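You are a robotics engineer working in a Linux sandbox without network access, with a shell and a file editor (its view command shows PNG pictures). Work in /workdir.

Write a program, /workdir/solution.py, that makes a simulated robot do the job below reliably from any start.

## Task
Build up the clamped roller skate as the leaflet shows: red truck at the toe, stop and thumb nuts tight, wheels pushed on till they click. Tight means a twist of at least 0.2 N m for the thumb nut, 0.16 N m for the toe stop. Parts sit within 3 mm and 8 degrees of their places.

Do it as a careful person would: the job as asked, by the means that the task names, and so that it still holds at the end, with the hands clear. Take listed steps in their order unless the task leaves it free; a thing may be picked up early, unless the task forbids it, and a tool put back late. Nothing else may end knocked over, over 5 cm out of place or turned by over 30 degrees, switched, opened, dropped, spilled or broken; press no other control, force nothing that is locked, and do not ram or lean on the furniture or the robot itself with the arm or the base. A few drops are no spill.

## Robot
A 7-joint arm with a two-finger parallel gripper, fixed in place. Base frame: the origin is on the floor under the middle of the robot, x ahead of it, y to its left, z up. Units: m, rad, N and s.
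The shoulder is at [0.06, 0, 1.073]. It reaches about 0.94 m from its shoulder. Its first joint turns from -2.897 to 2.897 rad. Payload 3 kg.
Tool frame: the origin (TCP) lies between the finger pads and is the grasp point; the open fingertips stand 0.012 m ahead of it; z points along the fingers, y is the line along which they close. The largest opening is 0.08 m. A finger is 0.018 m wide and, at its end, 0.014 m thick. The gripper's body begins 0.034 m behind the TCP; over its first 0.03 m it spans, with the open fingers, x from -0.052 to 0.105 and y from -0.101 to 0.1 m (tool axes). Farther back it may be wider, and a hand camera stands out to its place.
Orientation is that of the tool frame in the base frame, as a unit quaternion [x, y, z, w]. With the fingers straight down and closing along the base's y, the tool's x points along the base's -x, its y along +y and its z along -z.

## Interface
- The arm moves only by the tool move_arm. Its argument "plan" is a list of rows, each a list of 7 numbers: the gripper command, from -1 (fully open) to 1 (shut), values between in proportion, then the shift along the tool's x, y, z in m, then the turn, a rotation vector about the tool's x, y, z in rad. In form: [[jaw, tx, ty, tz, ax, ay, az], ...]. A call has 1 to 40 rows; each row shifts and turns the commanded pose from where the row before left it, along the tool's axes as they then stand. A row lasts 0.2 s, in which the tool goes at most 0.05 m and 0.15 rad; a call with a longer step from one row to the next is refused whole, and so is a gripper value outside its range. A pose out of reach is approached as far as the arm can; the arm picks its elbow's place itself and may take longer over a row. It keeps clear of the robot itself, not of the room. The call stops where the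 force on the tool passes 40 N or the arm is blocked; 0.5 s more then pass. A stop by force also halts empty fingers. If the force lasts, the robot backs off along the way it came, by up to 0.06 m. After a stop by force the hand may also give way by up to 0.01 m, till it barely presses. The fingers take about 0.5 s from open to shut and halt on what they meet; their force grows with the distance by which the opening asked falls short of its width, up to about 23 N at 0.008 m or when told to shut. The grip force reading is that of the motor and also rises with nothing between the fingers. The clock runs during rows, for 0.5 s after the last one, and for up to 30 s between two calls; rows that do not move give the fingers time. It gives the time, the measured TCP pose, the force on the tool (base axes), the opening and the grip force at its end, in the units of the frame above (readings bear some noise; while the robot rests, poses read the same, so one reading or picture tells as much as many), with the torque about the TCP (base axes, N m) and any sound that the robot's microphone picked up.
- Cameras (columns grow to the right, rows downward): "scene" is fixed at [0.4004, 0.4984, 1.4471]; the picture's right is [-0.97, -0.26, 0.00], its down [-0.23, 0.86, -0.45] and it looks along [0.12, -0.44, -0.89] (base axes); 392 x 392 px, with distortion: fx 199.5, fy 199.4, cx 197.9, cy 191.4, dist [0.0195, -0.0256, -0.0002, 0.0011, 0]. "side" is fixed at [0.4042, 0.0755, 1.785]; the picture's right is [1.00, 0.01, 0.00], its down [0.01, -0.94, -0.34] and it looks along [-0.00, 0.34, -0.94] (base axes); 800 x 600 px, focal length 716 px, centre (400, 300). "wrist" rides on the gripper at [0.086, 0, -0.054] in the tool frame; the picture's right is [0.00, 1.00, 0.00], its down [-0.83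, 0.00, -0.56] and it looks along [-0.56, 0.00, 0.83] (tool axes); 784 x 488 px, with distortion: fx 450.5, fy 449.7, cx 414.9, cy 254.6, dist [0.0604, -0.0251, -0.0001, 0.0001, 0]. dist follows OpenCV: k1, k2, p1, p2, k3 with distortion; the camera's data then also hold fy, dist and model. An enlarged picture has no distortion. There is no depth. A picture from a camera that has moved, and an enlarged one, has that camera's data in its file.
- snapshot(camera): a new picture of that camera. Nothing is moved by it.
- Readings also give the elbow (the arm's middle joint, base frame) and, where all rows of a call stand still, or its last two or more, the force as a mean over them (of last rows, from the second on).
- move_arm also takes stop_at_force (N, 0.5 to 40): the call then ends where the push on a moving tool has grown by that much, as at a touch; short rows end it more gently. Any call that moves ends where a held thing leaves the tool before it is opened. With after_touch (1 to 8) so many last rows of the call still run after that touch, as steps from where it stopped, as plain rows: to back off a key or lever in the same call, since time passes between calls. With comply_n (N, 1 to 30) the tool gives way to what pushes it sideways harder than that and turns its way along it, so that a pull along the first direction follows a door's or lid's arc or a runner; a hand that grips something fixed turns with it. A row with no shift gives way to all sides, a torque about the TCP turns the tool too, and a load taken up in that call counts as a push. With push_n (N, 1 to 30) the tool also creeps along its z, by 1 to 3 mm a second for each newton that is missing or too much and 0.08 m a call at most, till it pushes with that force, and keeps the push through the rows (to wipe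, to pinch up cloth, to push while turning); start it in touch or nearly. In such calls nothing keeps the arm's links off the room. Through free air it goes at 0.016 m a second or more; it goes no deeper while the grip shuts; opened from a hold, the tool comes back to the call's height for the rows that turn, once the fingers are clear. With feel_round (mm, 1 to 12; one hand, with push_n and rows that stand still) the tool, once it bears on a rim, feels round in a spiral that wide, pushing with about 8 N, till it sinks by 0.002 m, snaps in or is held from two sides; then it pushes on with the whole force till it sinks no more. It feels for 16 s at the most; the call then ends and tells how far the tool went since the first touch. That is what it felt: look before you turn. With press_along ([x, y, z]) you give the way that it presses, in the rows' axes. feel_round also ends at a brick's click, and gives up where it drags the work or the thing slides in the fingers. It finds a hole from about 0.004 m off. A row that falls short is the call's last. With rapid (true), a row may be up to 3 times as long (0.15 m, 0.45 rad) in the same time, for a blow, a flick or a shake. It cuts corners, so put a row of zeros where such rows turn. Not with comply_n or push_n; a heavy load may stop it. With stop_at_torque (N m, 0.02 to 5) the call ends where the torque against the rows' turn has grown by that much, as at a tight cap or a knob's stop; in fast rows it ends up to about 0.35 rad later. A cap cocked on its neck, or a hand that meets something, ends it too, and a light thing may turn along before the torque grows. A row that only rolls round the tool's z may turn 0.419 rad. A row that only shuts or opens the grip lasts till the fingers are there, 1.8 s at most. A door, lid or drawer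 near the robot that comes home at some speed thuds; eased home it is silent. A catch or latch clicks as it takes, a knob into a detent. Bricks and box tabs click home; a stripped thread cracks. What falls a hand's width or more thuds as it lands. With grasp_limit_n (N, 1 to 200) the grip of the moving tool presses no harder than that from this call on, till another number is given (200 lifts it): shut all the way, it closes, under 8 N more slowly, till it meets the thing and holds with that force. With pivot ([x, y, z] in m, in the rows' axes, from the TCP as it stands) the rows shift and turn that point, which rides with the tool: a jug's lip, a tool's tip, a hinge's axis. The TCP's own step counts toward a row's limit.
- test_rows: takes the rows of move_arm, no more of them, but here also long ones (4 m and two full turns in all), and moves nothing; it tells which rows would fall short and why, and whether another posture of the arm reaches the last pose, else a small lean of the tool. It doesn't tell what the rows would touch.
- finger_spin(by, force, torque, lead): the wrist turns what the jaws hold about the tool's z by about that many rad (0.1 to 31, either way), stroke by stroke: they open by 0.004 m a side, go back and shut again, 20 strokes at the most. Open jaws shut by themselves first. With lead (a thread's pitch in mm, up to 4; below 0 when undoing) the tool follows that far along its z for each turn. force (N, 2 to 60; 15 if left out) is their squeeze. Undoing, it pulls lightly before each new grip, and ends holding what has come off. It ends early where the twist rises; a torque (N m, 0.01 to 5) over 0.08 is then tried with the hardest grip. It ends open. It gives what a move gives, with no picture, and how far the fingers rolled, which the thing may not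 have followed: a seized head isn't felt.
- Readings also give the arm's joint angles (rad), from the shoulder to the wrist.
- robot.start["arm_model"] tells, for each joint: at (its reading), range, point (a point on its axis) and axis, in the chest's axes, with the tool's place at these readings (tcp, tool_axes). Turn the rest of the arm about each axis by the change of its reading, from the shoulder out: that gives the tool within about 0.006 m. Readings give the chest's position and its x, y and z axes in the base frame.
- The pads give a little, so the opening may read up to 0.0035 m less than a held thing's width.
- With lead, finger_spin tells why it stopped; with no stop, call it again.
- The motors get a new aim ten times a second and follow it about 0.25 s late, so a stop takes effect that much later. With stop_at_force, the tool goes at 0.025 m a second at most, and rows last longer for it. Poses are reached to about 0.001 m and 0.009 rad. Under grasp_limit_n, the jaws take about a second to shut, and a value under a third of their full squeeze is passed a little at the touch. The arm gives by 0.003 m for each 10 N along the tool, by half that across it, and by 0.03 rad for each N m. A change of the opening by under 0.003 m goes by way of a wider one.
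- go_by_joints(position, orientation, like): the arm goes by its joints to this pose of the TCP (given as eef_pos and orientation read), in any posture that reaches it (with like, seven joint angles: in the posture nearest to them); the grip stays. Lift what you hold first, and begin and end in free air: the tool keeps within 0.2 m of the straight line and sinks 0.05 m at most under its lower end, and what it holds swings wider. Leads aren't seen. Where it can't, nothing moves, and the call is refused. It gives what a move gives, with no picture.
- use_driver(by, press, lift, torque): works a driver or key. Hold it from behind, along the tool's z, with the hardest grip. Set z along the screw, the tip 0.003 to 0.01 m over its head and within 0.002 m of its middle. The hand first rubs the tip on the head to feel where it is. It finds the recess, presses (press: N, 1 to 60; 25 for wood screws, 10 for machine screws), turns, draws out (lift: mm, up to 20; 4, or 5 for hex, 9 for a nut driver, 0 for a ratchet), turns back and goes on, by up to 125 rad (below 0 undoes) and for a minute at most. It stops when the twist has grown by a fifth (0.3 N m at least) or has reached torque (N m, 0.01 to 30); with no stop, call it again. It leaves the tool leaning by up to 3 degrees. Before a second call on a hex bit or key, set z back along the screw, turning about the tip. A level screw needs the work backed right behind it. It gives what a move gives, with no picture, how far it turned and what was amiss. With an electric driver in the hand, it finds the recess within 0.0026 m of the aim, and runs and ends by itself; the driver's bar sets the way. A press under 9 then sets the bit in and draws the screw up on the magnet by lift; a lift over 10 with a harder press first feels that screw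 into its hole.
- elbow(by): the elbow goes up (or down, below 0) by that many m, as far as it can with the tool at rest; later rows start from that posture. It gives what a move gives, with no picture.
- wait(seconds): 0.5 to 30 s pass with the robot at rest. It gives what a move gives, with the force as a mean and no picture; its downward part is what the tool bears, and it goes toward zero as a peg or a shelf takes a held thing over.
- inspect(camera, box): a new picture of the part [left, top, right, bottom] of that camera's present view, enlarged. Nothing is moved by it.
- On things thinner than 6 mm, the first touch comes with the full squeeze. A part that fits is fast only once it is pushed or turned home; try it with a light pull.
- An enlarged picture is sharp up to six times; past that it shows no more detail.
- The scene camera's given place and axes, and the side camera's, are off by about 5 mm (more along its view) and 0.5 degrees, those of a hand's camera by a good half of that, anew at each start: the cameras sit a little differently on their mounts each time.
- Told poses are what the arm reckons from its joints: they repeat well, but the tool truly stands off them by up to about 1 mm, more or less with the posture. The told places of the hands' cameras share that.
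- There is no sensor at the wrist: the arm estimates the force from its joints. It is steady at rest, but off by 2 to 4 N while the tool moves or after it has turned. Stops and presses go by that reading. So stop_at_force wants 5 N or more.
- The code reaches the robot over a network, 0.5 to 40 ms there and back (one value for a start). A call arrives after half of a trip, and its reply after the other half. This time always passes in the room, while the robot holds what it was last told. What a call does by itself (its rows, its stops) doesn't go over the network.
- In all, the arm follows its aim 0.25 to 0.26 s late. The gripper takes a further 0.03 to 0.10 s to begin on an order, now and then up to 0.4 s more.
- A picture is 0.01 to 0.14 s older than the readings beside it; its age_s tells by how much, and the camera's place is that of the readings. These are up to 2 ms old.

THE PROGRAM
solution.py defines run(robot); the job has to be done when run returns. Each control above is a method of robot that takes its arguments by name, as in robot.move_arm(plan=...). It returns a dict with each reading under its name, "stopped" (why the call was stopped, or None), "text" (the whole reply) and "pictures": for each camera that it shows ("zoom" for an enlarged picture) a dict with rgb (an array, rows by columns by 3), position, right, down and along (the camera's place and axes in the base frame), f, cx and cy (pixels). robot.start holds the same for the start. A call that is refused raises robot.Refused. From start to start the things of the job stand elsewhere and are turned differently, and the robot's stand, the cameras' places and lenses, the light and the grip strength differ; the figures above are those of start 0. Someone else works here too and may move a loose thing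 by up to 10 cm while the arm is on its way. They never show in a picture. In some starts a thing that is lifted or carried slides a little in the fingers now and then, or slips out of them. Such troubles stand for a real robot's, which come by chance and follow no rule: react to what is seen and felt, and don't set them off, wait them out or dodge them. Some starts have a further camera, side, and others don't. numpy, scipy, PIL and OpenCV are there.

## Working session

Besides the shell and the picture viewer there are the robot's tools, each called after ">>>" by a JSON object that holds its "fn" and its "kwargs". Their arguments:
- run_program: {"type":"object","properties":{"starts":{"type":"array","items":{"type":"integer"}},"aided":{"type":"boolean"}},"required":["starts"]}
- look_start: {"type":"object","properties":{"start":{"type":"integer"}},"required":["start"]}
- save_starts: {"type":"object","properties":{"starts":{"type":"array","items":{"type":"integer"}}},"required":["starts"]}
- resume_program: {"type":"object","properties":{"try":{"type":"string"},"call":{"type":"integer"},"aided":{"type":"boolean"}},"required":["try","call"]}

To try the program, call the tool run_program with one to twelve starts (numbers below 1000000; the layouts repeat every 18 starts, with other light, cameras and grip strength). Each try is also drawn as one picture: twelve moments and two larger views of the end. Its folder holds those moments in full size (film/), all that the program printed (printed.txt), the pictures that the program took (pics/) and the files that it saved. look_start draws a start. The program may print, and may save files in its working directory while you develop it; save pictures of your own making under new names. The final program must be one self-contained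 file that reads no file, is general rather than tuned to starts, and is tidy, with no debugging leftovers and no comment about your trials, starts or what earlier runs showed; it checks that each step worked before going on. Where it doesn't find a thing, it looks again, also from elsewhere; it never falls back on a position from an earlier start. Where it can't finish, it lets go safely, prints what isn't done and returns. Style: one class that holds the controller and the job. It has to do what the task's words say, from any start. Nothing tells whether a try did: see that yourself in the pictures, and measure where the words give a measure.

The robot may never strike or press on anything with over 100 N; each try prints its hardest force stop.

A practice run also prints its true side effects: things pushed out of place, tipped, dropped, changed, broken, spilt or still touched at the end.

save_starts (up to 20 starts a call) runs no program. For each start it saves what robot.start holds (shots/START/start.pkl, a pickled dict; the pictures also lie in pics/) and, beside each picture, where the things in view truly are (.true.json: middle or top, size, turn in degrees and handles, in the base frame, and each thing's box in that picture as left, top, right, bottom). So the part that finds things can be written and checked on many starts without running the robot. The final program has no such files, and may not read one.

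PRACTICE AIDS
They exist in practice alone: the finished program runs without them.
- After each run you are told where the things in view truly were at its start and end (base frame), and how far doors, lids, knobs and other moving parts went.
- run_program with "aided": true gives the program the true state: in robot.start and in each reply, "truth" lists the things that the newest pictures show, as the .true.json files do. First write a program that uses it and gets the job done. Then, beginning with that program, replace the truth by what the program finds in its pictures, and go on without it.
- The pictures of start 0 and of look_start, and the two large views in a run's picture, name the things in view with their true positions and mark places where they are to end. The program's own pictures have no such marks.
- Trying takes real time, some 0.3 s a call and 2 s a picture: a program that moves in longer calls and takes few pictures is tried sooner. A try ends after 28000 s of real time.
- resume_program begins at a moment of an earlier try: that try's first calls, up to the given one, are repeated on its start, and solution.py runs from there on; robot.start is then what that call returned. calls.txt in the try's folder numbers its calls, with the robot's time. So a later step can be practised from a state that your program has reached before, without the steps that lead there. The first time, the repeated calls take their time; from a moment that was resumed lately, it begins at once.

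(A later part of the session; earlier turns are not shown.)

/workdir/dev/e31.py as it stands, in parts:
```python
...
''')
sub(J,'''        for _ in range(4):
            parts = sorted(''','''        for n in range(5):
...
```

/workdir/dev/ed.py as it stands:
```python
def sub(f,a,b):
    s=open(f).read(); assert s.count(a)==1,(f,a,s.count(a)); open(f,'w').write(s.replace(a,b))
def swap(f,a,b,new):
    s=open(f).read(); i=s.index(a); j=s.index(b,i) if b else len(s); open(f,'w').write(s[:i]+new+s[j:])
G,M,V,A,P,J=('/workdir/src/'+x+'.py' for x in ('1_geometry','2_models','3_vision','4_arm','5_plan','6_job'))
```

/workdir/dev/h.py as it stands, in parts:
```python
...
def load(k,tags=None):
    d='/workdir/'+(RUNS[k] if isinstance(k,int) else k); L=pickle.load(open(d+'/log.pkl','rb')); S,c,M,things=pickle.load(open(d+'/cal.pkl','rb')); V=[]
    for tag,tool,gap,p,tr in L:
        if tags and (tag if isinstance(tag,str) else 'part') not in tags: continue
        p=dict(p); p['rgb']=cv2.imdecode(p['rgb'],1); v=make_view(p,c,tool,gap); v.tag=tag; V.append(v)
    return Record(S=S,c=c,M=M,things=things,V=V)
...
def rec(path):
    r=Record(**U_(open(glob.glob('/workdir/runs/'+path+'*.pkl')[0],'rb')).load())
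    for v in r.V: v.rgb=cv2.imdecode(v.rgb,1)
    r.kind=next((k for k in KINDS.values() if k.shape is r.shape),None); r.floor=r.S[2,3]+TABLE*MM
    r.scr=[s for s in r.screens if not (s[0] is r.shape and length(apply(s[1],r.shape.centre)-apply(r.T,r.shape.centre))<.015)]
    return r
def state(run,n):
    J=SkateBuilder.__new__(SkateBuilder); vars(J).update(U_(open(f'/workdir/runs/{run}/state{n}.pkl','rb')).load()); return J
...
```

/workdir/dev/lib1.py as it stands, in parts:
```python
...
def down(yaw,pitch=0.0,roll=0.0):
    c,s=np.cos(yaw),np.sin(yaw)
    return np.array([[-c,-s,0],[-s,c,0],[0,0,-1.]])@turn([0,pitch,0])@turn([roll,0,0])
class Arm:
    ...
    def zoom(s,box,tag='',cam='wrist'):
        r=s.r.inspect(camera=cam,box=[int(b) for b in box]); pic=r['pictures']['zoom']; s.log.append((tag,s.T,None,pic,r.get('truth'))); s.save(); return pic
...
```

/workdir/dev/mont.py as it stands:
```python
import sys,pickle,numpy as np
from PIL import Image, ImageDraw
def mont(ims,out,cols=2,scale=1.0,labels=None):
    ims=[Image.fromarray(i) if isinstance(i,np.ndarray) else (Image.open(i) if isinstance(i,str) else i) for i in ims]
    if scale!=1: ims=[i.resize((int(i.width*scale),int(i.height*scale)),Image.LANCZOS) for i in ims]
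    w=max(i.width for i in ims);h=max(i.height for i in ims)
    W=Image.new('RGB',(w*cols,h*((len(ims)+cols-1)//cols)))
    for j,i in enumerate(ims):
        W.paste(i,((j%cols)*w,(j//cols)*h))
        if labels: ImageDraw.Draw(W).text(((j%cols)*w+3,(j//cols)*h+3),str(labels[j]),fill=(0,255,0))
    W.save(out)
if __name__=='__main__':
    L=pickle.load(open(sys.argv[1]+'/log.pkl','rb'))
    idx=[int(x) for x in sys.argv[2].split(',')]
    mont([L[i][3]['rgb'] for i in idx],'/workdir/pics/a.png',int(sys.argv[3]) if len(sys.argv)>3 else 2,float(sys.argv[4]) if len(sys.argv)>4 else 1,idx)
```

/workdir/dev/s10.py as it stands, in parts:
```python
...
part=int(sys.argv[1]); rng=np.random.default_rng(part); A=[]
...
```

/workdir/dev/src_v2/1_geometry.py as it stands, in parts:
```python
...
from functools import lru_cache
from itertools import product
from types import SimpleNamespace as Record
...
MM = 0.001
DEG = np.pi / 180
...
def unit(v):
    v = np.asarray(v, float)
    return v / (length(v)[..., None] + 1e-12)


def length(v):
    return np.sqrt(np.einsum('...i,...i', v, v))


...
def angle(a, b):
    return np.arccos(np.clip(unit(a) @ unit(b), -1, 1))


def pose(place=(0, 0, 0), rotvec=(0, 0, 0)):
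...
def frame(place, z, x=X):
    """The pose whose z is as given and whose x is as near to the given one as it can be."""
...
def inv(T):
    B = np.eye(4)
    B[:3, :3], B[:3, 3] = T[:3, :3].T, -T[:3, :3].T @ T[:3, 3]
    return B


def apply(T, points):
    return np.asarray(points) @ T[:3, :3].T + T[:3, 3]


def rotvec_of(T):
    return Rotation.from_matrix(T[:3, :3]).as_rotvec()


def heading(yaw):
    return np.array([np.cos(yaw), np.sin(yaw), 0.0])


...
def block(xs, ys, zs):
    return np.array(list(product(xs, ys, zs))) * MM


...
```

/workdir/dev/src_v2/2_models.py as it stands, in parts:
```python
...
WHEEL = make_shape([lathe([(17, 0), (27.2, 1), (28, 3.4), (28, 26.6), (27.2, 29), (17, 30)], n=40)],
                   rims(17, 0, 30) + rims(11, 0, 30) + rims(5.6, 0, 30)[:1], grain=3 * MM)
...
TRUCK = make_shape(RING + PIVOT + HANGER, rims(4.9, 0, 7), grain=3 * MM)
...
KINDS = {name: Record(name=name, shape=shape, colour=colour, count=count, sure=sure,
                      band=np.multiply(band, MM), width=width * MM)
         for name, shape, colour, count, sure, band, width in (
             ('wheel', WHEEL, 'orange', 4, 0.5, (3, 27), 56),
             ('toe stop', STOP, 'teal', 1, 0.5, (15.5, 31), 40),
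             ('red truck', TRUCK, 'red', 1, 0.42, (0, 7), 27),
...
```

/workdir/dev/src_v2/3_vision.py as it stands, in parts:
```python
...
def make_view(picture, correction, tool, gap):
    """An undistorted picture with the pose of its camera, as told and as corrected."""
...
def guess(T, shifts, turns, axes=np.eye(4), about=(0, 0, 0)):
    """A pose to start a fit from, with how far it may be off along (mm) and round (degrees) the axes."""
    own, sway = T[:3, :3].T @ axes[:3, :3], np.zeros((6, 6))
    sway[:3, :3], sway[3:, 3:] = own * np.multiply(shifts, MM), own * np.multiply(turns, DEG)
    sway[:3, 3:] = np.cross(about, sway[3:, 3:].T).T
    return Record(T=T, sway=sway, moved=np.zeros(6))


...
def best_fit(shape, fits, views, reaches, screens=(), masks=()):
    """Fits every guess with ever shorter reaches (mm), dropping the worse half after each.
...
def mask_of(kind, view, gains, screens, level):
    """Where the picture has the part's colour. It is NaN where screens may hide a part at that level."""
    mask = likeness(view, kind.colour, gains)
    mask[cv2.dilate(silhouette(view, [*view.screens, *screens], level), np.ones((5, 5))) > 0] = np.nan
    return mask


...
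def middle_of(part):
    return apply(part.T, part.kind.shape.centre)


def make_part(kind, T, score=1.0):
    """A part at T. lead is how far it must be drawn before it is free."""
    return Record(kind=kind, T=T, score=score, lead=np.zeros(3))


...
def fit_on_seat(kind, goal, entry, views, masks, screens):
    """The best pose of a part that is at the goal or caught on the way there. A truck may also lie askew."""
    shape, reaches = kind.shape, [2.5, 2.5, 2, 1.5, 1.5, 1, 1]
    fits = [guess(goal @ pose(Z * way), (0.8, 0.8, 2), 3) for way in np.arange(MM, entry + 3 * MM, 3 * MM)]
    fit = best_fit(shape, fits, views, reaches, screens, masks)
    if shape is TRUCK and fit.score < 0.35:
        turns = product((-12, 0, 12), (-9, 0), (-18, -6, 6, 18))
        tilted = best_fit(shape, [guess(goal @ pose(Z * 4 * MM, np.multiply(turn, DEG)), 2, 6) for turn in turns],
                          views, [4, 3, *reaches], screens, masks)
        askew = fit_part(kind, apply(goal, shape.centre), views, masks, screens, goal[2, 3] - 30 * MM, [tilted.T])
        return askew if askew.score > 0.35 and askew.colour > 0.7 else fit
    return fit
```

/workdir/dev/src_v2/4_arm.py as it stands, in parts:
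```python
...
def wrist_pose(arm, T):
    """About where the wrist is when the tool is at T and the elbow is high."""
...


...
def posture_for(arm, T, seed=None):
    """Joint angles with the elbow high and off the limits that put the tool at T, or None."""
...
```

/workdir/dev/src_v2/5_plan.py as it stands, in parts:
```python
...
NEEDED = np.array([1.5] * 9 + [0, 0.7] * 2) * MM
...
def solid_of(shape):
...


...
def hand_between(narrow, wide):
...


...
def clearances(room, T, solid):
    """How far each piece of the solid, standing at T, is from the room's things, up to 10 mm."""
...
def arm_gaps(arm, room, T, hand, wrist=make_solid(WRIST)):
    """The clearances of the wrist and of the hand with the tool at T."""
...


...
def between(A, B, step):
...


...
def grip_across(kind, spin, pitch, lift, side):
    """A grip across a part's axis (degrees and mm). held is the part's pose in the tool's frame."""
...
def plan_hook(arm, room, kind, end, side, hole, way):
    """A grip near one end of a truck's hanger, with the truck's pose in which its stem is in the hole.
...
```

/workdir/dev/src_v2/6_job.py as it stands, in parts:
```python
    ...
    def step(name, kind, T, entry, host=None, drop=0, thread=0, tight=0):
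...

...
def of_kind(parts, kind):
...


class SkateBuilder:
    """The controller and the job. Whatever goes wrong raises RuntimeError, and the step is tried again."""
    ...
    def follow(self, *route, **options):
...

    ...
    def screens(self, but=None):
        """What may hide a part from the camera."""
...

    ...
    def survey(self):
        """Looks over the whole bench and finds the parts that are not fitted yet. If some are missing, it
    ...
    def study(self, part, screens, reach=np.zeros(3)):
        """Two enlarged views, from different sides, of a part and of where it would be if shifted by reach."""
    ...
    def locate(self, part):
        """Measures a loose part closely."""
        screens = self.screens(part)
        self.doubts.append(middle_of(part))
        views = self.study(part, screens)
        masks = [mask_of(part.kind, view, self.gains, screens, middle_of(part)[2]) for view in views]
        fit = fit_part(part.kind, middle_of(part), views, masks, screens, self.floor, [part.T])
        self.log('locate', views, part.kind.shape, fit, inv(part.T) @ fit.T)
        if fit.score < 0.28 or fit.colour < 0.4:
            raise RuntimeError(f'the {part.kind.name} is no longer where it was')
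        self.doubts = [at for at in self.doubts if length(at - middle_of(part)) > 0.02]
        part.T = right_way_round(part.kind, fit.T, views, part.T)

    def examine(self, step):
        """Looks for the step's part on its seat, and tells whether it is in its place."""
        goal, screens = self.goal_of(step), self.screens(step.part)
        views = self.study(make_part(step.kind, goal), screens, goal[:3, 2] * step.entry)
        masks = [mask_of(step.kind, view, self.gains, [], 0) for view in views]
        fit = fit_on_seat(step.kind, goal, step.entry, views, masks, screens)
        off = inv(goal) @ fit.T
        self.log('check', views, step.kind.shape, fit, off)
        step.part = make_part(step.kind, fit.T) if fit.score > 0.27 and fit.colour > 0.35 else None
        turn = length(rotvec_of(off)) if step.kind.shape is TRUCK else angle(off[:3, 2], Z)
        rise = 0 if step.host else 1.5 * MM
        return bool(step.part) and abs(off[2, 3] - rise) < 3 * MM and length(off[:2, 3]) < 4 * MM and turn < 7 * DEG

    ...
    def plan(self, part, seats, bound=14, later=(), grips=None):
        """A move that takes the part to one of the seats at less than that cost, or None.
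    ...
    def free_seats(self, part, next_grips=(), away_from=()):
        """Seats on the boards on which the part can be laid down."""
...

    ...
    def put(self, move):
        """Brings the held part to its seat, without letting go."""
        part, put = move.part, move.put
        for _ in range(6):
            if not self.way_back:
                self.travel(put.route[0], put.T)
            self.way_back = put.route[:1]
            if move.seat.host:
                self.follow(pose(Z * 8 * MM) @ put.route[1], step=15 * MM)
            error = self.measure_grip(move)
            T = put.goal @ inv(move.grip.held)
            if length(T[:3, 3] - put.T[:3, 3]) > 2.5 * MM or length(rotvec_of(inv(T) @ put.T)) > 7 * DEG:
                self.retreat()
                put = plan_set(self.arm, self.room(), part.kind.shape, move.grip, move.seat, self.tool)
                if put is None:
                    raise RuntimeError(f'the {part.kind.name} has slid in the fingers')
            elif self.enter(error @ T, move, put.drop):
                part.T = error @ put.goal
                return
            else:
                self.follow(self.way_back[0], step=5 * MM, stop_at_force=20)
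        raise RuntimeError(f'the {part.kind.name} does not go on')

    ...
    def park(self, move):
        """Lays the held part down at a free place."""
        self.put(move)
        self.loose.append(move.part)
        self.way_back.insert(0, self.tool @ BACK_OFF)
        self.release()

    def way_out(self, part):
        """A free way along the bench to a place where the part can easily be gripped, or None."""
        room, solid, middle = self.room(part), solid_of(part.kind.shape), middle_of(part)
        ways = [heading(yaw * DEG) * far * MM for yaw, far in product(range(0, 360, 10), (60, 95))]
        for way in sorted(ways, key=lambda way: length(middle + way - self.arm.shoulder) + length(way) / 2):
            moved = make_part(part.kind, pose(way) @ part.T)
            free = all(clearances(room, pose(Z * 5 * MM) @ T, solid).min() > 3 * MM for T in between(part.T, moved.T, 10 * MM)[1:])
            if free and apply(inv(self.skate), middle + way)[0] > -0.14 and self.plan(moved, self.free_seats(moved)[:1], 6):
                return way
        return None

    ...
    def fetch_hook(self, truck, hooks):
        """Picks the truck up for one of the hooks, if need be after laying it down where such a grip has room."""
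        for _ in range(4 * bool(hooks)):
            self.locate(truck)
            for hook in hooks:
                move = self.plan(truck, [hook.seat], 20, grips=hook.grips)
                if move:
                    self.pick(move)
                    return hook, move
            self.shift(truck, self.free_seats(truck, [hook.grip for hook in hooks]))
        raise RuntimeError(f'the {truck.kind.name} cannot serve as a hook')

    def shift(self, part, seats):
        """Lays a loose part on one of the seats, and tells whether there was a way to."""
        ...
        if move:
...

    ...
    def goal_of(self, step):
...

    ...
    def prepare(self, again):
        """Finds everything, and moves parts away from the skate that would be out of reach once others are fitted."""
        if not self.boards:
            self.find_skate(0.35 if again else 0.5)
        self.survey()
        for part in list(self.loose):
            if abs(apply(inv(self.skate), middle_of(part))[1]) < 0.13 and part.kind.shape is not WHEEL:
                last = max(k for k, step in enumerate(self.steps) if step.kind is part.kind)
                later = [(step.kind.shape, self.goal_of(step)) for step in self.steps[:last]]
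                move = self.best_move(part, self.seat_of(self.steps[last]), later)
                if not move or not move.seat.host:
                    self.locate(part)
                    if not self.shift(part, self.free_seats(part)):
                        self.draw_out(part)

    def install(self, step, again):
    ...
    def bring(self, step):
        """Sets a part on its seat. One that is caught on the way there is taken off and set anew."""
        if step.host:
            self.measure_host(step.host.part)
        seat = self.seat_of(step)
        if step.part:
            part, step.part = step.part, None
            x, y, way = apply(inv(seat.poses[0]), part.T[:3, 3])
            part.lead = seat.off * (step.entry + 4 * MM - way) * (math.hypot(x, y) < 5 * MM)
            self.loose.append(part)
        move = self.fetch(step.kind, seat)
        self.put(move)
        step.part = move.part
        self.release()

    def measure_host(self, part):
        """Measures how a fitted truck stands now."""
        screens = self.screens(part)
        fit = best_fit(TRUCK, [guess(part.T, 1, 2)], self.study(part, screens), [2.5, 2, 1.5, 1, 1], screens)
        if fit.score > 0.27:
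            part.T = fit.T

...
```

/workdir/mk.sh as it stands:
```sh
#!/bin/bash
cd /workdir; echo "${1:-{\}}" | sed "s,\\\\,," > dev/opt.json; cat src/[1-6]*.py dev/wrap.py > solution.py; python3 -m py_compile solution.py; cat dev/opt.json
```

```bash
cd /workdir/dev && cat > x5.py <<'P'
from h import *
SkateBuilder.log=lambda s,*a:None
J=state('037_start10815',0)
p=of_kind(J.loose,KINDS['toe stop'])[0]; arm=J.arm; print(arm.limits)
seats=J.free_seats(p); print(len(seats))
room=J.room(p,[middle_of(p)]); out=[]
for spin,pitch,lift,side in product(range(0,360,5),range(-180,180,5),(-4,0,4),(-6,0,6)):
    g=grip_across(p.kind,spin,pitch,lift,side); T=p.T@inv(g.held)
    if T[2,2]<-.2: out.append((arm.span-length(wrist_pose(arm,T)[:3,3]-arm.shoulder),(spin,pitch,lift,side),g,T))
out.sort(key=lambda o:-o[0])
for o in out[:400:12]:
    q=posture_for(arm,o[3]); print(round(o[0]*1000,1),o[1],round(o[2].cost,1),round(angle(o[3][:3,2],-Z)/DEG),None if q is None else q.round(2),(arm_gaps(arm,room,o[3],hand_between(.04,.052))*1000).round(0))
P
python3 x5.py
```

```text
[[-2.862  2.862]
 [-1.728  1.728]
 [-2.862  2.862]
 [ 0.105  3.037]
 [-2.862  2.862]
 [-0.576  3.124]
 [-3.648  2.077]]
3
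14.6 (230, -135, -4, -6) 1.2 45 [-0.11  1.43 -0.01  0.87 -0.01  0.05  0.02] [-21.  10. -18.  10.  10.  10.  10. -19.  -6.  -4.  -4.   3.  10.]
12.5 (50, 140, -4, 6) 1.2 40 [-0.11  1.41 -0.    0.85 -0.01  0.17 -3.12] [-16.  10. -15.  -2.  10.  10.  10.  10.  10.   3.  10.  -4.  -5.]
11.5 (50, 130, 4, 6) 1.2 50 None [-21.  10. -21.  -7.  10.  10.   9.  10.  10.  -5.   6.  -8.  -2.]
10.6 (45, 140, 0, 6) 1.0 40 [-0.11  1.44 -0.03  0.81 -0.19  0.2  -2.86] [-17.  10. -18.   3.  10.  10.  10.  10.  10.  -1.  10.  -6.  -0.]
9.8 (60, 135, 0, 6) 1.0 45 [-0.22  1.45  0.23  0.85  0.11  0.08 -3.59] [ 10.  10. -20. -12.  10.  10.  10.  10.  10.  -1.  10.  -7.  -1.]
9.0 (40, 140, 0, 6) 1.0 40 [-0.1   1.44 -0.06  0.79 -0.35  0.23 -2.63] [-16.  10. -17.   5.  10.  10.  10.  10.  10.  -1.  10.  -6.   2.]
8.4 (60, 135, 4, 6) 1.2 45 None [  8.  10. -20. -14.  10.  10.  10.  10.  10.  -5.   7.  -8.  -1.]
7.9 (55, 135, -4, 0) 0.4 45 None [-12.  10. -18.  -5.  10.  10.  10.  10.  10.   3.  10.  -3.  -4.]
7.6 (230, -135, 0, 0) 0.3 45 None [-18.  10. -20.  10.  10.  10.  10. -23.  -7.  -6.   1.  -1.  10.]
7.3 (65, 140, 0, 6) 1.0 40 None [ 10.  10. -19.  -7.  10.  10.  10.  10.  10.  -1.  10.  -7.  -2.]
6.8 (210, -135, -4, -6) 1.2 45 [-0.08  1.44 -0.11  0.77 -0.75  0.27  1.08] [ -9.  10. -17.  10.  10.  10.  10. -19.  -4.  -2.   3.   3.  10.]
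6.5 (55, 130, 4, 6) 1.2 50 None [ -5.  10. -20. -12.  10.  10.  10.  10.  10.  -5.   6.  -8.  -2.]
6.3 (50, 135, 4, 0) 0.4 45 None [-18.  10. -20.  -4.  10.  10.   9.  10.  10.  -5.   7.  -9.  -1.]
6.0 (65, 140, 4, 6) 1.2 40 None [ 10.  10. -20.  -9.  10.  10.  10.  10.  10.  -5.   8.  -7.   0.]
5.8 (50, 145, 4, 6) 1.2 35 None [-11.  10. -19.  -2.  10.  10.  10.  10.  10.  -5.   9.  -8.   1.]
5.7 (60, 135, -4, 0) 0.4 45 None [ 10.  10. -19.  -5.  10.  10.  10.  10.  10.   3.  10.  -4.  -5.]
5.6 (50, 140, 0, 0) 0.3 40 None [-13.  10. -17.  -2.  10.  10.  10.  10.  10.  -1.  10.  -6.   2.]
5.4 (220, -135, -4, 0) 0.4 45 None [ -8.  10. -17.  10.  10.  10.  10. -19.  -4.  -2.   3.   3.  10.]
5.0 (60, 140, -4, 0) 0.4 40 None [  8.  10. -16.   0.  10.  10.  10.  10.  10.   3.  10.  -4.  -6.]
4.9 (65, 145, -4, 6) 1.2 35 [-0.21  1.45  0.19  0.74  0.08  0.38 -3.59] [ 10.  10. -15.   0.  10.  10.  10.  10.  10.   3.  10.  -4.  -4.]
4.7 (20, 110, -4, 6) 1.1 70 None [-10. -31. -21. -18.  10.  -8. -28.  10.  10.   4.   4.   1.   2.]
4.6 (35, 145, -4, 6) 1.2 35 [-0.09  1.44 -0.04  0.73 -0.34  0.4  -2.57] [-14.  10. -11.   6.  10.  10.  10.  10.  10.   3.  10.  -3.   0.]
4.4 (40, 130, 0, 6) 1.0 50 None [-11.  10. -20.  -4.  10.  10.   3.  10.  10.  -1.  10.  -6.   1.]
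4.3 (60, 135, 0, 0) 0.3 45 None [ 10.  10. -20.  -8.  10.  10.  10.  10.  10.  -1.  10.  -6.  -2.]
4.1 (65, 130, 0, 6) 1.0 50 None [ 10.  10. -19. -16.  10.  10.  10.  10.  10.  -1.  10.  -7.   2.]
4.0 (40, 135, 0, 0) 0.3 45 None [ -8.  10. -19.   0.  10.  10.   8.  10.  10.  -1.  10.  -4.   3.]
3.8 (55, 140, 4, 0) 0.4 40 None [ -9.  10. -20.  -5.  10.  10.  10.  10.  10.  -5.   8.  -8.   0.]
3.7 (80, 110, 0, 6) 0.9 70 None [ 10. -22. -17. -22.  10.  -1.  -3.  10.  10.  -0.   6.  -6.  -2.]
3.5 (40, 140, 0, 0) 0.3 40 None [-13.  10. -16.   5.  10.  10.  10.  10.  10.  -1.  10.  -4.   3.]
3.4 (75, 130, 0, 6) 1.0 50 None [ 10.  10. -12. -12.  10.  10.  10.  10.  10.  -1.  10.  -7.   1.]
3.3 (50, 135, -4, -6) 1.2 45 None [-15.  10. -17.  -0.  10.  10.  10.  10.  10.   3.  10.  -2.   3.]
3.1 (75, 110, 4, 6) 1.1 70 None [ 10. -20. -20. -26.  10.  -4.  -9.  10.  10.  -4.   2.  -7.  -6.]
3.0 (30, 125, -4, 6) 1.2 55 None [-20.  10. -20.  -6.  10.   6.  -5.  10.  10.   3.   9.  -2.   2.]
2.8 (215, -140, -4, 0) 0.4 40 None [-11.  10. -14.  10.  10.  10.  10. -12.   1.  -1.   5.   3.  10.]
```

```bash
cd /workdir/dev && cat > x6.py <<'P'
from h import *
SkateBuilder.log=lambda s,*a:None
J=state('037_start10815',0)
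p=of_kind(J.loose,KINDS['toe stop'])[0]; arm=J.arm; al=J.loose
for loose in (al,[p]):
  J.loose=loose
  room=J.room(p,[middle_of(p)]); out=[]
  for spin,pitch,lift,side in product(range(0,360,5),range(-180,180,5),(-8,-4,0),(-7,-4,0,4,7)):
    g=grip_across(p.kind,spin,pitch,lift,side); T=p.T@inv(g.held)
    if T[2,2]<-.2 and g.cost<4:
        m=arm.span-length(wrist_pose(arm,T)[:3,3]-arm.shoulder)
        if m>-.004:
            gaps=arm_gaps(arm,room,T,hand_between(.04,.05))
            if (gaps>NEEDED-.001).all(): out.append((m,(spin,pitch,lift,side),g,T,gaps))
  out.sort(key=lambda o:-o[0]); print(len(out))
  for o in out[:14]:
    q=posture_for(arm,o[3]); print(round(o[0]*1000,1),o[1],round(o[2].cost,1),round(angle(o[3][:3,2],-Z)/DEG),None if q is None else q.round(2),(o[4]*1000).round(0))
P
python3 x6.py
```

```text
0
25
4.5 (70, 145, -8, 7) 2.0 35 None [10. 10.  3.  2. 10. 10. 10. 10. 10.  7. 10. -1. 10.]
3.6 (50, 150, -8, 7) 1.9 30 [-0.11  1.44 -0.    0.69 -0.01  0.48 -3.13] [ 2. 10.  2.  7. 10. 10. 10. 10. 10.  7. 10. -1. 10.]
3.3 (55, 150, -8, 7) 1.9 30 [-0.12  1.45  0.01  0.68  0.08  0.49 -3.29] [ 8. 10.  2.  7. 10. 10. 10. 10. 10.  7. 10. -1. 10.]
3.3 (235, -150, -8, -7) 1.9 30 [-0.12  1.45  0.01  0.68  0.08  0.49 -0.15] [ 8. 10.  2. 10. 10. 10. 10.  4. 10. -1. 10.  7. 10.]
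2.3 (60, 150, -8, 7) 1.9 30 None [10. 10.  2.  7. 10. 10. 10. 10. 10.  7. 10. -1. 10.]
2.3 (240, -150, -8, -7) 1.9 30 None [10. 10.  2. 10. 10. 10. 10.  4. 10. -1. 10.  7. 10.]
1.7 (30, 130, -8, 0) 0.6 50 None [ 3. 10.  4.  1. 10. 10. 10. 10. 10.  7. 10.  4.  8.]
0.7 (65, 150, -8, 7) 1.9 30 None [10. 10.  2.  7. 10. 10. 10. 10. 10.  7. 10. -1. 10.]
0.7 (245, -150, -8, -7) 1.9 30 None [10. 10.  2. 10. 10. 10. 10.  4. 10. -1. 10.  7. 10.]
0.7 (50, 150, -8, 4) 1.4 30 None [ 2. 10.  4.  7. 10. 10. 10. 10. 10.  7. 10. -1. 10.]
0.4 (55, 150, -8, 4) 1.4 30 None [10. 10.  2.  8. 10. 10. 10. 10. 10.  7. 10. -1. 10.]
0.4 (235, -150, -8, -4) 1.4 30 None [10. 10.  2. 10. 10. 10. 10.  4. 10. -1. 10.  7. 10.]
-0.6 (60, 150, -8, 4) 1.4 30 None [10. 10.  2.  8. 10. 10. 10. 10. 10.  7. 10. -1. 10.]
-0.6 (240, -150, -8, -4) 1.4 30 None [10. 10.  2. 10. 10. 10. 10.  4. 10. -1. 10.  7. 10.]
```

```bash
cd /workdir/dev && cat ed.py && cat > e40.py <<'P'
from ed import *
sub(J,'''        screens = self.screens(part)
        fit = best_fit(TRUCK, [guess(part.T, 1, 2)], self.study(part, screens), [2.5, 2, 1.5, 1, 1], screens)
        if fit.score > 0.27:
            part.T = fit.T
''','''        part, screens = step.part, self.screens(step.part)
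        poses = [self.goal_of(step) @ pose(Z * MM / 2, turn / MM * DEG) for turn in block((-3, 0, 3), [0], (-2.5, 0, 2.5))]
        views = self.study(part, screens)
        fit = best_fit(TRUCK, [guess(T, 1, 2) for T in (part.T, *poses)], views, [3, 2.5, 2, 1.5, 1, 1], screens)
        self.log('truck', views, TRUCK, fit, inv(self.goal_of(step)) @ fit.T)
        if fit.score > 0.27:
            part.T = fit.T
''')
sub(J,'def measure_host(self, part):\n        """Measures how a fitted truck stands now."""','def measure_truck(self, step):\n        """Measures how the truck that the step has fitted stands now."""')
sub(J,'self.measure_host(step.host.part)','self.measure_truck(step.host)')
sub(J,'''                self.follow(pose(Z * 8 * MM) @ put.route[1], step=15 * MM)
''','''                self.follow(pose(Z * 8 * MM) @ put.route[1], step=15 * MM, stop_at_force=15)
''')
P
cat > w5.py <<'P'
from h import *
import json,re
def tri(vs):
    A=np.zeros((3,3)); b=np.zeros(3)
    for v in vs:
        d=v[:3,:3]@unit([0,-.12,1]); P=np.eye(3)-np.outer(d,d); A+=P; b+=P@v[:3,3]
    return np.linalg.solve(A+1e-9*np.eye(3),b)
def cen(shape,T): return apply(T,shape.skin[::len(shape.skin)//20]).mean(0)
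def show(f,T0): D=inv(T0)@f.T; return f"{f.score:.2f} {(D[:3,3]*1000).round(1)} {(rotvec_of(D)/DEG).round(1)}"
for d in sorted(glob.glob('/workdir/runs/035_*')):
    run=d.split('/')[-1]; log=open(d+'/log.txt').read()
    zs=sorted(glob.glob(d+'/pics/*zoom.json'),key=lambda f:int(f.split('/')[-1].split('_')[0])); js=[json.load(open(f)) for f in zs]; Ts=[frame(p['position'],p['along'],p['right']) for p in js]
    num=[int(f.split('/')[-1].split('_')[0]) for f in zs]
    for k in (13,15):
        n=int(re.findall(rf'== {k} .* call (\d+)',log)[0]); J=state(run,n); step=J.steps[k].host; T0=J.goal_of(step)
        c=[i for i in range(len(zs)-1) if num[i]>n and length(tri(Ts[i:i+2])-cen(TRUCK,T0))<.008 and angle(Ts[i][:3,2],Ts[i+1][:3,2])>.3]
        if not c: print(run,k,'none'); continue
        vs=[make_view({**js[i],'rgb':cv2.imread(zs[i][:-4]+'png')[...,::-1]},J.correction,Ts[i]@inv(J.mount),.065) for i in (c[0],c[0]+1)]
        scr=J.screens(step.part)
        a=best_fit(TRUCK,[guess(step.part.T,1,2)],vs,[2.5,2,1.5,1,1],scr)
        poses=[T0@pose(Z*MM/2,turn/MM*DEG) for turn in block((-3,0,3),[0],(-2.5,0,2.5))]
        t=time.time(); b=best_fit(TRUCK,[guess(T,1,2) for T in (step.part.T,*poses)],vs,[3,2.5,2,1.5,1,1],scr)
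        print(run[9:],k,'old',show(a,T0),'| new',show(b,T0),round(time.time()-t,1))
P
python3 w5.py
```

```text
def sub(f,a,b):
    s=open(f).read(); assert s.count(a)==1,(f,a,s.count(a)); open(f,'w').write(s.replace(a,b))
def swap(f,a,b,new):
    s=open(f).read(); i=s.index(a); j=s.index(b,i) if b else len(s); open(f,'w').write(s[:i]+new+s[j:])
G,M,V,A,P,J=('/workdir/src/'+x+'.py' for x in ('1_geometry','2_models','3_vision','4_arm','5_plan','6_job'))
10803 13 old 0.36 [0.6 0.2 1.5] [ 1.3  1.6 -1.1] | new 0.49 [ 0.6  0.1 -0. ] [ 1.  -0.7 -2.1] 0.7
10803 15 old 0.30 [0.5 0.2 2.1] [-0.1  2.4  0.3] | new 0.42 [0.2 0.1 1.8] [-0.7  0.  -0.9] 0.6
10804 13 old 0.40 [ 0.4 -0.2  0.4] [ 0.9  1.9 -0.8] | new 0.45 [ 0.3 -0.1  0.4] [-0.4  0.1 -1.5] 0.6
10804 15 old 0.36 [0.6 0.7 0.5] [ 0.8  1.5 -1.2] | new 0.51 [0.7 0.3 0.5] [ 0.2 -0.3 -2.3] 0.8
10805 13 old 0.36 [ 0.3 -0.1  0.2] [ 0.4  2.7 -0.2] | new 0.50 [ 0.2  0.1 -0.3] [ 0.3  0.4 -1.5] 0.6
10805 15 old 0.62 [0.9 0.1 0.3] [ 0.  -0.2 -1.2] | new 0.62 [0.9 0.1 0.3] [ 0.1 -0.2 -1.2] 0.6
10806 13 old 0.51 [ 0.5 -0.2  1.1] [-0.9  0.3 -0.6] | new 0.53 [ 0.4 -0.1  0.6] [ 0.2 -0.1 -1.3] 0.7
10806 15 old 0.37 [0.2 0.7 1.2] [ 0.8  1.6 -1.4] | new 0.60 [0.2 0.8 1. ] [ 0.1 -0.1 -2. ] 0.7
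10807 13 old 0.32 [0.5 0.4 1.1] [-0.7  1.8 -0.7] | new 0.40 [0.5 0.7 0.3] [-0.8 -0.2 -1.9] 0.5
10807 15 old 0.44 [0.4 0.4 1.3] [ 0.   1.  -1.2] | new 0.51 [0.5 0.5 1.2] [-0.5  0.3 -1.4] 0.8
10808 13 old 0.54 [0.6 0.2 0.6] [-0.4  0.8 -1.5] | new 0.54 [0.6 0.2 0.6] [-0.4  0.8 -1.5] 0.8
10808 15 old 0.33 [ 0.4 -0.4  1.4] [-0.1  2.4  0.6] | new 0.57 [-0.1 -0.1  0.2] [ 0.3 -0.3 -1.4] 0.8
10809 13 old 0.39 [0.  0.3 1.5] [ 2.4  5.1 -0.7] | new 0.45 [0.4 0.6 0.5] [-0.4  0.  -2. ] 0.7
10809 15 old 0.52 [0.4 0.8 1. ] [-0.3  1.4 -1.5] | new 0.54 [0.3 0.7 1.1] [-0.3  1.5 -1.5] 0.8
10810 13 old 0.44 [ 0.5 -0.1  0.7] [-1.5  0.7 -0.8] | new 0.47 [-0.2  0.1  0.4] [-0.6  1.  -1.4] 0.8
10810 15 old 0.42 [0.6 0.7 0.7] [ 1.4  2.1 -1.2] | new 0.60 [0.7 0.4 0.7] [-0.2 -0.2 -2.1] 0.9
10811 13 old 0.34 [0.4 0.3 1. ] [ 0.8  1.9 -0.5] | new 0.49 [0.2 0.5 0.2] [-0.4 -0.  -1.6] 0.6
10811 15 old 0.33 [0.5 0.3 1.3] [ 0.5  3.2 -0.4] | new 0.58 [0.7 0.4 0.8] [ 0.1 -0.7 -1.8] 0.6
9014 13 old 0.36 [0.4 0.4 0.5] [ 0.9  2.3 -0.4] | new 0.51 [0.4 0.6 0. ] [-0.3  0.4 -1. ] 0.7
9014 15 old 0.38 [0.6 1.2 0.3] [ 1.1  2.3 -1. ] | new 0.58 [0.5 1.1 0.2] [-0.1  0.1 -2.2] 0.7
```

```bash
cd /workdir/dev && python3 e40.py && cat > e41.py <<'P'
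from ed import *
sub(V,'''    """The best pose of a part that is at the goal or caught on the way there. A truck may also lie askew."""
    shape, reaches = kind.shape, [2.5, 2.5, 2, 1.5, 1.5, 1, 1]
    fits = [guess(goal @ pose(Z * way), (0.8, 0.8, 2), 3) for way in np.arange(MM, entry + 3 * MM, 3 * MM)]
    fit = best_fit(shape, fits, views, reaches, screens, masks)
''','''    """The best pose of a part that is at the goal or caught on the way there.
    A wheel may have swung aside with its truck, and a truck may lie askew."""
    shape, reaches = kind.shape, [2.5, 2.5, 2, 1.5, 1.5, 1, 1]
    fits = [guess(goal @ pose(Z * way), (0.8, 0.8, 2), 3) for way in np.arange(MM, entry + 3 * MM, 3 * MM)]
    fit = best_fit(shape, fits, views, reaches, screens, masks)
    if shape is WHEEL and fit.score < 0.6:
        fits = [guess(T, 2, 3) for T in (fit.T, *(goal @ pose(aside) for aside in block((-5, 0, 5), (-5, 0, 5), [0])))]
        return best_fit(shape, fits, views, [4, 3, *reaches], screens, masks)
''')
sub(J,'''        rise = 0 if step.host else 1.5 * MM
        return bool(step.part) and abs(off[2, 3] - rise) < 3 * MM and length(off[:2, 3]) < 4 * MM and turn < 7 * DEG''',
'''        rise, play = (0, 8 * MM) if step.host else (1.5 * MM, 4 * MM)
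        return bool(step.part) and abs(off[2, 3] - rise) < 3 * MM and length(off[:2, 3]) < play and turn < 7 * DEG''')
sub(J,"(math.hypot(x, y) < 5 * MM)","(math.hypot(x, y) < (10 if step.host else 5) * MM)")
P
cat > w6.py <<'P'
from h import *
import re
dice=np.random.default_rng(1); res=[]
for d in sorted(glob.glob('/workdir/runs/03[45]_*')):
    for l in open(d+'/log.txt'):
        m=re.match(r'\s+(\d+) check WHEEL s([\d.]+)',l)
        if not m: continue
        r=rec(d.split('/')[-1]+'/'+m[1]+'_check'); k=KINDS['wheel']; there=float(m[2])>.25
        a=dice.uniform(0,7); goal=(r.T if there else r.T@inv(r.D))@pose(heading(a)*dice.uniform(3,6)*MM,dice.normal(0,1.5*DEG,3))
        masks=[mask_of(k,v,r.gains,[],0) for v in r.V]
        f=fit_on_seat(k,goal,.021,r.V,masks,r.scr); D=inv(r.T)@f.T
        res.append((there,float(m[2]),f.score,f.colour,length(D[:3,3])*1000,angle(D[:3,2],Z)/DEG))
res=np.array(res); t=res[res[:,0]>0]; print(len(t),'fail',(t[:,2]<.27).sum(),'low',np.sort(t[:,2])[:8],'off',np.sort(t[:,4])[-8:],np.sort(t[:,5])[-5:]); print(res[res[:,0]==0][:,2:4].T)
P
python3 w6.py; python3 e41.py; python3 w6.py
```

```text
40 fail 33 low [0.104 0.115 0.116 0.117 0.128 0.128 0.129 0.13 ] off [5.031 5.259 5.361 5.398 5.788 5.794 6.026 8.546] [3.353 3.602 3.647 3.809 4.905]
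[]
40 fail 0 low [0.566 0.62  0.624 0.63  0.633 0.639 0.64  0.649] off [0.162 0.22  0.222 0.223 0.316 0.474 1.471 2.823] [0.201 0.202 0.224 0.304 0.634]
[]
```

```bash
cd /workdir/dev && sed -i "s#runs/03\[45\]_\*#runs/03[0-3]_*#; s#there=float(m\[2\])>.25#there=float(m[2])>.25\n        if there and float(m[2])>.6: continue#" w6.py && python3 w6.py; cat > e42.py <<'P'
from ed import *
swap(J,'    def way_out(self, part):','        self.put(move)\n        T = hook.goal','''    def ways_out(self, part):
        """Free ways along the bench to places where the part can easily be gripped. They differ from call to call."""
        room, solid, middle = self.room(part), solid_of(part.kind.shape), middle_of(part)
        ways = [heading(yaw * DEG) * far * MM for yaw, far in product(range(0, 360, 10), (60, 95))]
        ways.sort(key=lambda way: length(middle + way - self.arm.shoulder) + length(way) * self.dice.uniform(0.8, 1))
        for way in ways:
            moved = make_part(part.kind, pose(way) @ part.T)
            free = all(clearances(room, pose(Z * 5 * MM) @ T, solid).min() > 3 * MM for T in between(part.T, moved.T, 10 * MM)[1:])
            if free and apply(inv(self.skate), middle + way)[0] > -0.14 and self.plan(moved, self.free_seats(moved)[:1], 6):
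                yield way

    def draw_out(self, part):
        """Draws a part that no grip reaches into the open, with the stem of a loose truck hooked into its hole."""
        trucks, hole = [other for other in self.loose if other.kind.shape is TRUCK], middle_of(part)
        if not trucks or part.kind.width > 30 * MM or abs(part.T[2, 2]) < 0.95:
            return
        for way in islice(self.ways_out(part), 3):
            truck = min(trucks, key=lambda truck: length(middle_of(truck) - hole - way) * self.dice.uniform(0.7, 1))
            self.loose = [other for other in self.loose if other is not part]
            room = self.room(truck, [hole, hole + way])
            self.loose.append(part)
            hooks = [plan_hook(self.arm, room, truck.kind, end, side, hole, way) for end, side in product((90, -90), (1, -1))]
            self.log('hooks', truck.kind.name, way * 1000, *(str(round(hook.cost, 1)) for hook in hooks))
            hooks = sorted((hook for hook in hooks if hook.cost < 6), key=lambda hook: hook.cost)
            if hooks:
                self.drag(part, way, *self.fetch_hook(truck, hooks))
                return

    def drag(self, part, way, hook, move):
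        """Sets the held truck's stem into the part's hole, draws it along the way, and lays the truck down."""
''')
sub(J,"for _ in range(4 * bool(hooks)):","for _ in range(4):")
sub(G,"from itertools import product","from itertools import islice, product")
P
python3 e42.py; sed -n '/def ways_out/,/def shift/p' ../src/6_job.py; head -30 ../src/1_geometry.py
```

```text
    def ways_out(self, part):
        """Free ways along the bench to places where the part can easily be gripped. They differ from call to call."""
        room, solid, middle = self.room(part), solid_of(part.kind.shape), middle_of(part)
        ways = [heading(yaw * DEG) * far * MM for yaw, far in product(range(0, 360, 10), (60, 95))]
        ways.sort(key=lambda way: length(middle + way - self.arm.shoulder) + length(way) * self.dice.uniform(0.8, 1))
        for way in ways:
            moved = make_part(part.kind, pose(way) @ part.T)
            free = all(clearances(room, pose(Z * 5 * MM) @ T, solid).min() > 3 * MM for T in between(part.T, moved.T, 10 * MM)[1:])
            if free and apply(inv(self.skate), middle + way)[0] > -0.14 and self.plan(moved, self.free_seats(moved)[:1], 6):
                yield way

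    def draw_out(self, part):
        """Draws a part that no grip reaches into the open, with the stem of a loose truck hooked into its hole."""
        trucks, hole = [other for other in self.loose if other.kind.shape is TRUCK], middle_of(part)
        if not trucks or part.kind.width > 30 * MM or abs(part.T[2, 2]) < 0.95:
            return
        for way in islice(self.ways_out(part), 3):
            truck = min(trucks, key=lambda truck: length(middle_of(truck) - hole - way) * self.dice.uniform(0.7, 1))
            self.loose = [other for other in self.loose if other is not part]
            room = self.room(truck, [hole, hole + way])
            self.loose.append(part)
            hooks = [plan_hook(self.arm, room, truck.kind, end, side, hole, way) for end, side in product((90, -90), (1, -1))]
            self.log('hooks', truck.kind.name, way * 1000, *(str(round(hook.cost, 1)) for hook in hooks))
            hooks = sorted((hook for hook in hooks if hook.cost < 6), key=lambda hook: hook.cost)
            if hooks:
                self.drag(part, way, *self.fetch_hook(truck, hooks))
                return

    def drag(self, part, way, hook, move):
        """Sets the held truck's stem into the part's hole, draws it along the way, and lays the truck down."""
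        self.put(move)
        T = hook.goal @ inv(move.grip.held)
        self.follow(pose(HOVER) @ T, step=5 * MM, stop_at_force=12)
        self.settle(pose(HOVER) @ T)
        self.move(T, step=1.5 * MM, stop_at_force=8)
        self.log('hooked', (self.tool - T)[2, 3])
        self.move(pose(way) @ self.tool, step=5 * MM, stop_at_force=12)
        part.T = pose(way) @ part.T
        self.let_go()
        self.locate(part)

    def fetch_hook(self, truck, hooks):
        """Picks the truck up for one of the hooks, if need be after laying it down where such a grip has room."""
        for _ in range(4):
            self.locate(truck)
            for hook in hooks:
                move = self.plan(truck, [hook.seat], 20, grips=hook.grips)
                if move:
                    self.pick(move)
                    return hook, move
            self.shift(truck, self.free_seats(truck, [hook.grip for hook in hooks]))
        raise RuntimeError(f'the {truck.kind.name} cannot serve as a hook')

    def shift(self, part, seats):
"""Builds up the clamped roller skate in the leaflet's order.

Things are found by fitting edge models of them to pictures of the wrist camera, which is first
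calibrated on the skate and the fingers. Grips and paths are chosen with a clearance model of the
hand. Each part is measured again in the fingers before it is set down, and looked at afterwards.
"""
import heapq
import math
import re
from functools import lru_cache
from itertools import islice, product
from types import SimpleNamespace as Record

import cv2
import numpy as np
from scipy import fft
from scipy.spatial import ConvexHull
from scipy.spatial.transform import Rotation

MM = 0.001
DEG = np.pi / 180
X, Y, Z = np.eye(3)


# ------------------------------------------------------------------------------------------ poses

def unit(v):
    v = np.asarray(v, float)
    return v / (length(v)[..., None] + 1e-12)
Traceback (most recent call last):
  File "/workdir/dev/w6.py", line 5, in <module>
    for l in open(d+'/log.txt'):
             ~~~~^^^^^^^^^^^^^^
FileNotFoundError: [Errno 2] No such file or directory: '/workdir/runs/030_start7205/log.txt'
```

```bash
cd /workdir/dev && cat > e43.py <<'P'
from ed import *
sub(J,'''        """Draws a part that no grip reaches into the open, with the stem of a loose truck hooked into its hole."""
''','''        """Draws a part that no grip reaches into the open, with the stem of a loose truck hooked into its hole.
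        Tells whether there was a way to."""
''')
sub(J,'''abs(part.T[2, 2]) < 0.95:
            return
''','''abs(part.T[2, 2]) < 0.95:
            return False
''')
sub(J,'''*self.fetch_hook(truck, hooks))
                return
''','''*self.fetch_hook(truck, hooks))
                return True
        return False
''')
sub(J,'''        self.survey()
        for part in list(self.loose):
''','''        self.survey()
        stuck = []
        for part in list(self.loose):
''')
sub(J,'''                    if not self.shift(part, self.free_seats(part)):
                        self.draw_out(part)
''','''                    if not self.shift(part, self.free_seats(part)) and not self.draw_out(part):
                        stuck.append(part.kind.name)
        if stuck:
            raise RuntimeError('out of reach: ' + ', '.join(stuck))
''')
P
python3 e43.py; sed -i "s#for d in sorted(glob.glob('/workdir/runs/03\[0-3\]_\*')):#for d in [f[:-8] for f in sorted(glob.glob('/workdir/runs/03[0-3]_*/log.txt'))]:#" w6.py; (python3 w6.py &  cat > x7.py <<'P'
from h import *
SkateBuilder.log=lambda s,*a:print(*a)
J=state('037_start10815',0)
p=max(of_kind(J.loose,KINDS['yellow cushion']),key=lambda p:p.T[0,3])
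J.fetch_hook=lambda truck,hooks:(print([bool(J.plan(truck,[h.seat],20,grips=h.grips)) for h in hooks]),None); J.drag=lambda *a:None
for k in range(2):
    t=time.time(); print(J.draw_out(p),round(time.time()-t))
P
python3 x7.py; wait)
```

```text
8 fail 0 low [0.417 0.439 0.508 0.542 0.552 0.583 0.587 0.636] off [0.046 0.092 0.245 0.347 0.775 0.868 1.539 3.763] [0.207 0.396 0.596 0.643 0.745]
[[0.143 0.161 0.121 0.134 0.12  0.125 0.127 0.125 0.203 0.134 0.12  0.089 0.104 0.124 0.106 0.107 0.101 0.156 0.213 0.224 0.156 0.159 0.159 0.13  0.142 0.146 0.157]
 [0.002 0.    0.    0.    0.    0.    0.    0.    0.001 0.    0.    0.    0.    0.    0.    0.    0.015 0.002 0.035 0.    0.    0.    0.    0.    0.    0.    0.   ]]
hooks red truck [-60.   0.   0.] 1.2 0.3 0.5 2.6
[False, False, False, False]
True 44
hooks red truck [-59.088  10.419   0.   ] 2.3 0.5 0.7 4.6
[False, False, False, False]
True 49
```

```bash
cd /workdir && grep -l "hooked" runs/*/log.txt | tr '\n' ' '; ./mk.sh '{}'
```

```text
runs/025_start5416/log.txt runs/025_start7216/log.txt runs/028_start9016/log.txt {}
```

>>> {"fn": "run_program", "kwargs": {"starts": [10815,10814]}}

```text
start 10815: the program ran to its end; ended at 1680 s after 691 calls; force stops 0; side effects: none; picture: runs/039_start10815/film.png
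truly, at the start (base frame, m): cushion washer middle [0.585, 0.206, 0.76], turned -42.0 degrees; blue barrel cushion middle [0.386, 0.267, 0.746], turned 63.0 degrees; silver skate truck middle [0.744, 0.239, 0.754], turned 127.0 degrees; yellow cone cushion middle [0.807, 0.176, 0.746], turned 114.0 degrees; cushion washer middle [0.545, 0.243, 0.76], turned -42.0 degrees; cushion washer middle [0.773, -0.031, 0.76], turned -48.0 degrees; blue barrel cushion middle [0.491, 0.015, 0.746], turned -55.0 degrees; red skate truck middle [0.867, -0.021, 0.771], turned -48.0 degrees; yellow cone cushion middle [0.83, 0.132, 0.746], turned -170.0 degrees; cushion washer middle [0.81, -0.072, 0.76], turned -48.0 degrees; thumb nut middle [0.48, 0.249, 0.756], turned -36.0 degrees; skate wheel middle [0.417, 0.161, 0.776], turned 48.0 degrees; skate wheel middle [0.476, 0.108, 0.776], turned 48.0 degrees; thumb nut middle [0.861, -0.224, 0.748], turned -55.0 degrees; skate wheel middle [0.675, -0.14, 0.776], turned 42.0 degrees; skate wheel middle [0.729, -0.2, 0.776], turned 42.0 degrees
truly, at the end (base frame, m): cushion washer middle [0.632, 0.027, 0.882], turned -39.0 degrees; blue barrel cushion middle [0.632, 0.026, 0.89], turned 61.0 degrees; silver skate truck middle [0.621, 0.015, 0.9], turned 133.0 degrees; yellow cone cushion middle [0.698, 0.093, 0.909], turned 101.0 degrees; cushion washer middle [0.633, 0.027, 0.918], turned -42.0 degrees; cushion washer middle [0.698, 0.093, 0.882], turned -45.0 degrees; blue barrel cushion middle [0.699, 0.094, 0.89], turned -55.0 degrees; red skate truck middle [0.71, 0.105, 0.9], turned -46.0 degrees; yellow cone cushion middle [0.633, 0.027, 0.909], turned -173.0 degrees; cushion washer middle [0.698, 0.093, 0.918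], turned -65.0 degrees; thumb nut middle [0.699, 0.093, 0.928], turned -58.0 degrees; skate wheel middle [0.575, 0.048, 0.914], turned 43.0 degrees; skate wheel middle [0.68, 0.152, 0.914], turned 44.0 degrees; thumb nut middle [0.632, 0.027, 0.928], turned -73.0 degrees; skate wheel middle [0.757, 0.073, 0.914], turned 44.0 degrees; skate wheel middle [0.651, -0.033, 0.914], turned -137.0 degrees
The skate is built up.

start 10814: the program ran to its end; ended at 1564 s after 658 calls; force stops 0; side effects: none; picture: runs/039_start10814/film.png
truly, at the start (base frame, m): cushion washer middle [0.654, 0.063, 0.76], turned -87.0 degrees; blue barrel cushion middle [0.771, -0.165, 0.746], turned -171.0 degrees; silver skate truck middle [0.767, 0.003, 0.754], turned -175.0 degrees; yellow cone cushion middle [0.429, -0.05, 0.746], turned -49.0 degrees; cushion washer middle [0.652, 0.118, 0.76], turned -87.0 degrees; cushion washer middle [0.629, -0.273, 0.76], turned -90.0 degrees; blue barrel cushion middle [0.431, -0.169, 0.746], turned 98.0 degrees; red skate truck middle [0.705, -0.328, 0.771], turned -90.0 degrees; yellow cone cushion middle [0.779, -0.45, 0.746], turned 84.0 degrees; cushion washer middle [0.629, -0.328, 0.76], turned -90.0 degrees; thumb nut middle [0.585, 0.171, 0.756], turned -87.0 degrees; skate wheel middle [0.504, 0.152, 0.776], turned 3.0 degrees; skate wheel middle [0.508, 0.073, 0.776], turned 3.0 degrees; thumb nut middle [0.484, -0.487, 0.748], turned -91.0 degrees; skate wheel middle [0.483, -0.288, 0.776], turned 0.0 degrees; skate wheel middle [0.483, -0.368, 0.776], turned 0.0 degrees
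truly, at the end (base frame, m): cushion washer middle [0.566, -0.128, 0.882], turned -87.0 degrees; blue barrel cushion middle [0.66, -0.127, 0.89], turned -171.0 degrees; silver skate truck middle [0.55, -0.128, 0.9], turned 89.0 degrees; yellow cone cushion middle [0.659, -0.127, 0.909], turned 12.0 degrees; cushion washer middle [0.567, -0.128, 0.918], turned -66.0 degrees; cushion washer middle [0.66, -0.127, 0.882], turned -97.0 degrees; blue barrel cushion middle [0.566, -0.128, 0.89], turned 149.0 degrees; red skate truck middle [0.677, -0.128, 0.9], turned -91.0 degrees; yellow cone cushion middle [0.567, -0.128, 0.909], turned 81.0 degrees; cushion washer middle [0.659, -0.128, 0.918], turned -113.0 degrees; thumb nut middle [0.66, -0.128, 0.928], turned -111.0 degrees; skate wheel middle [0.54, -0.072, 0.914], turned -1.0 degrees; skate wheel middle [0.688, -0.073, 0.914], turned -1.0 degrees; thumb nut middle [0.566, -0.128, 0.928], turned -118.0 degrees; skate wheel middle [0.687, -0.183, 0.914], turned -1.0 degrees; skate wheel middle [0.538, -0.183, 0.914], turned -1.0 degrees
The skate is built up.
```

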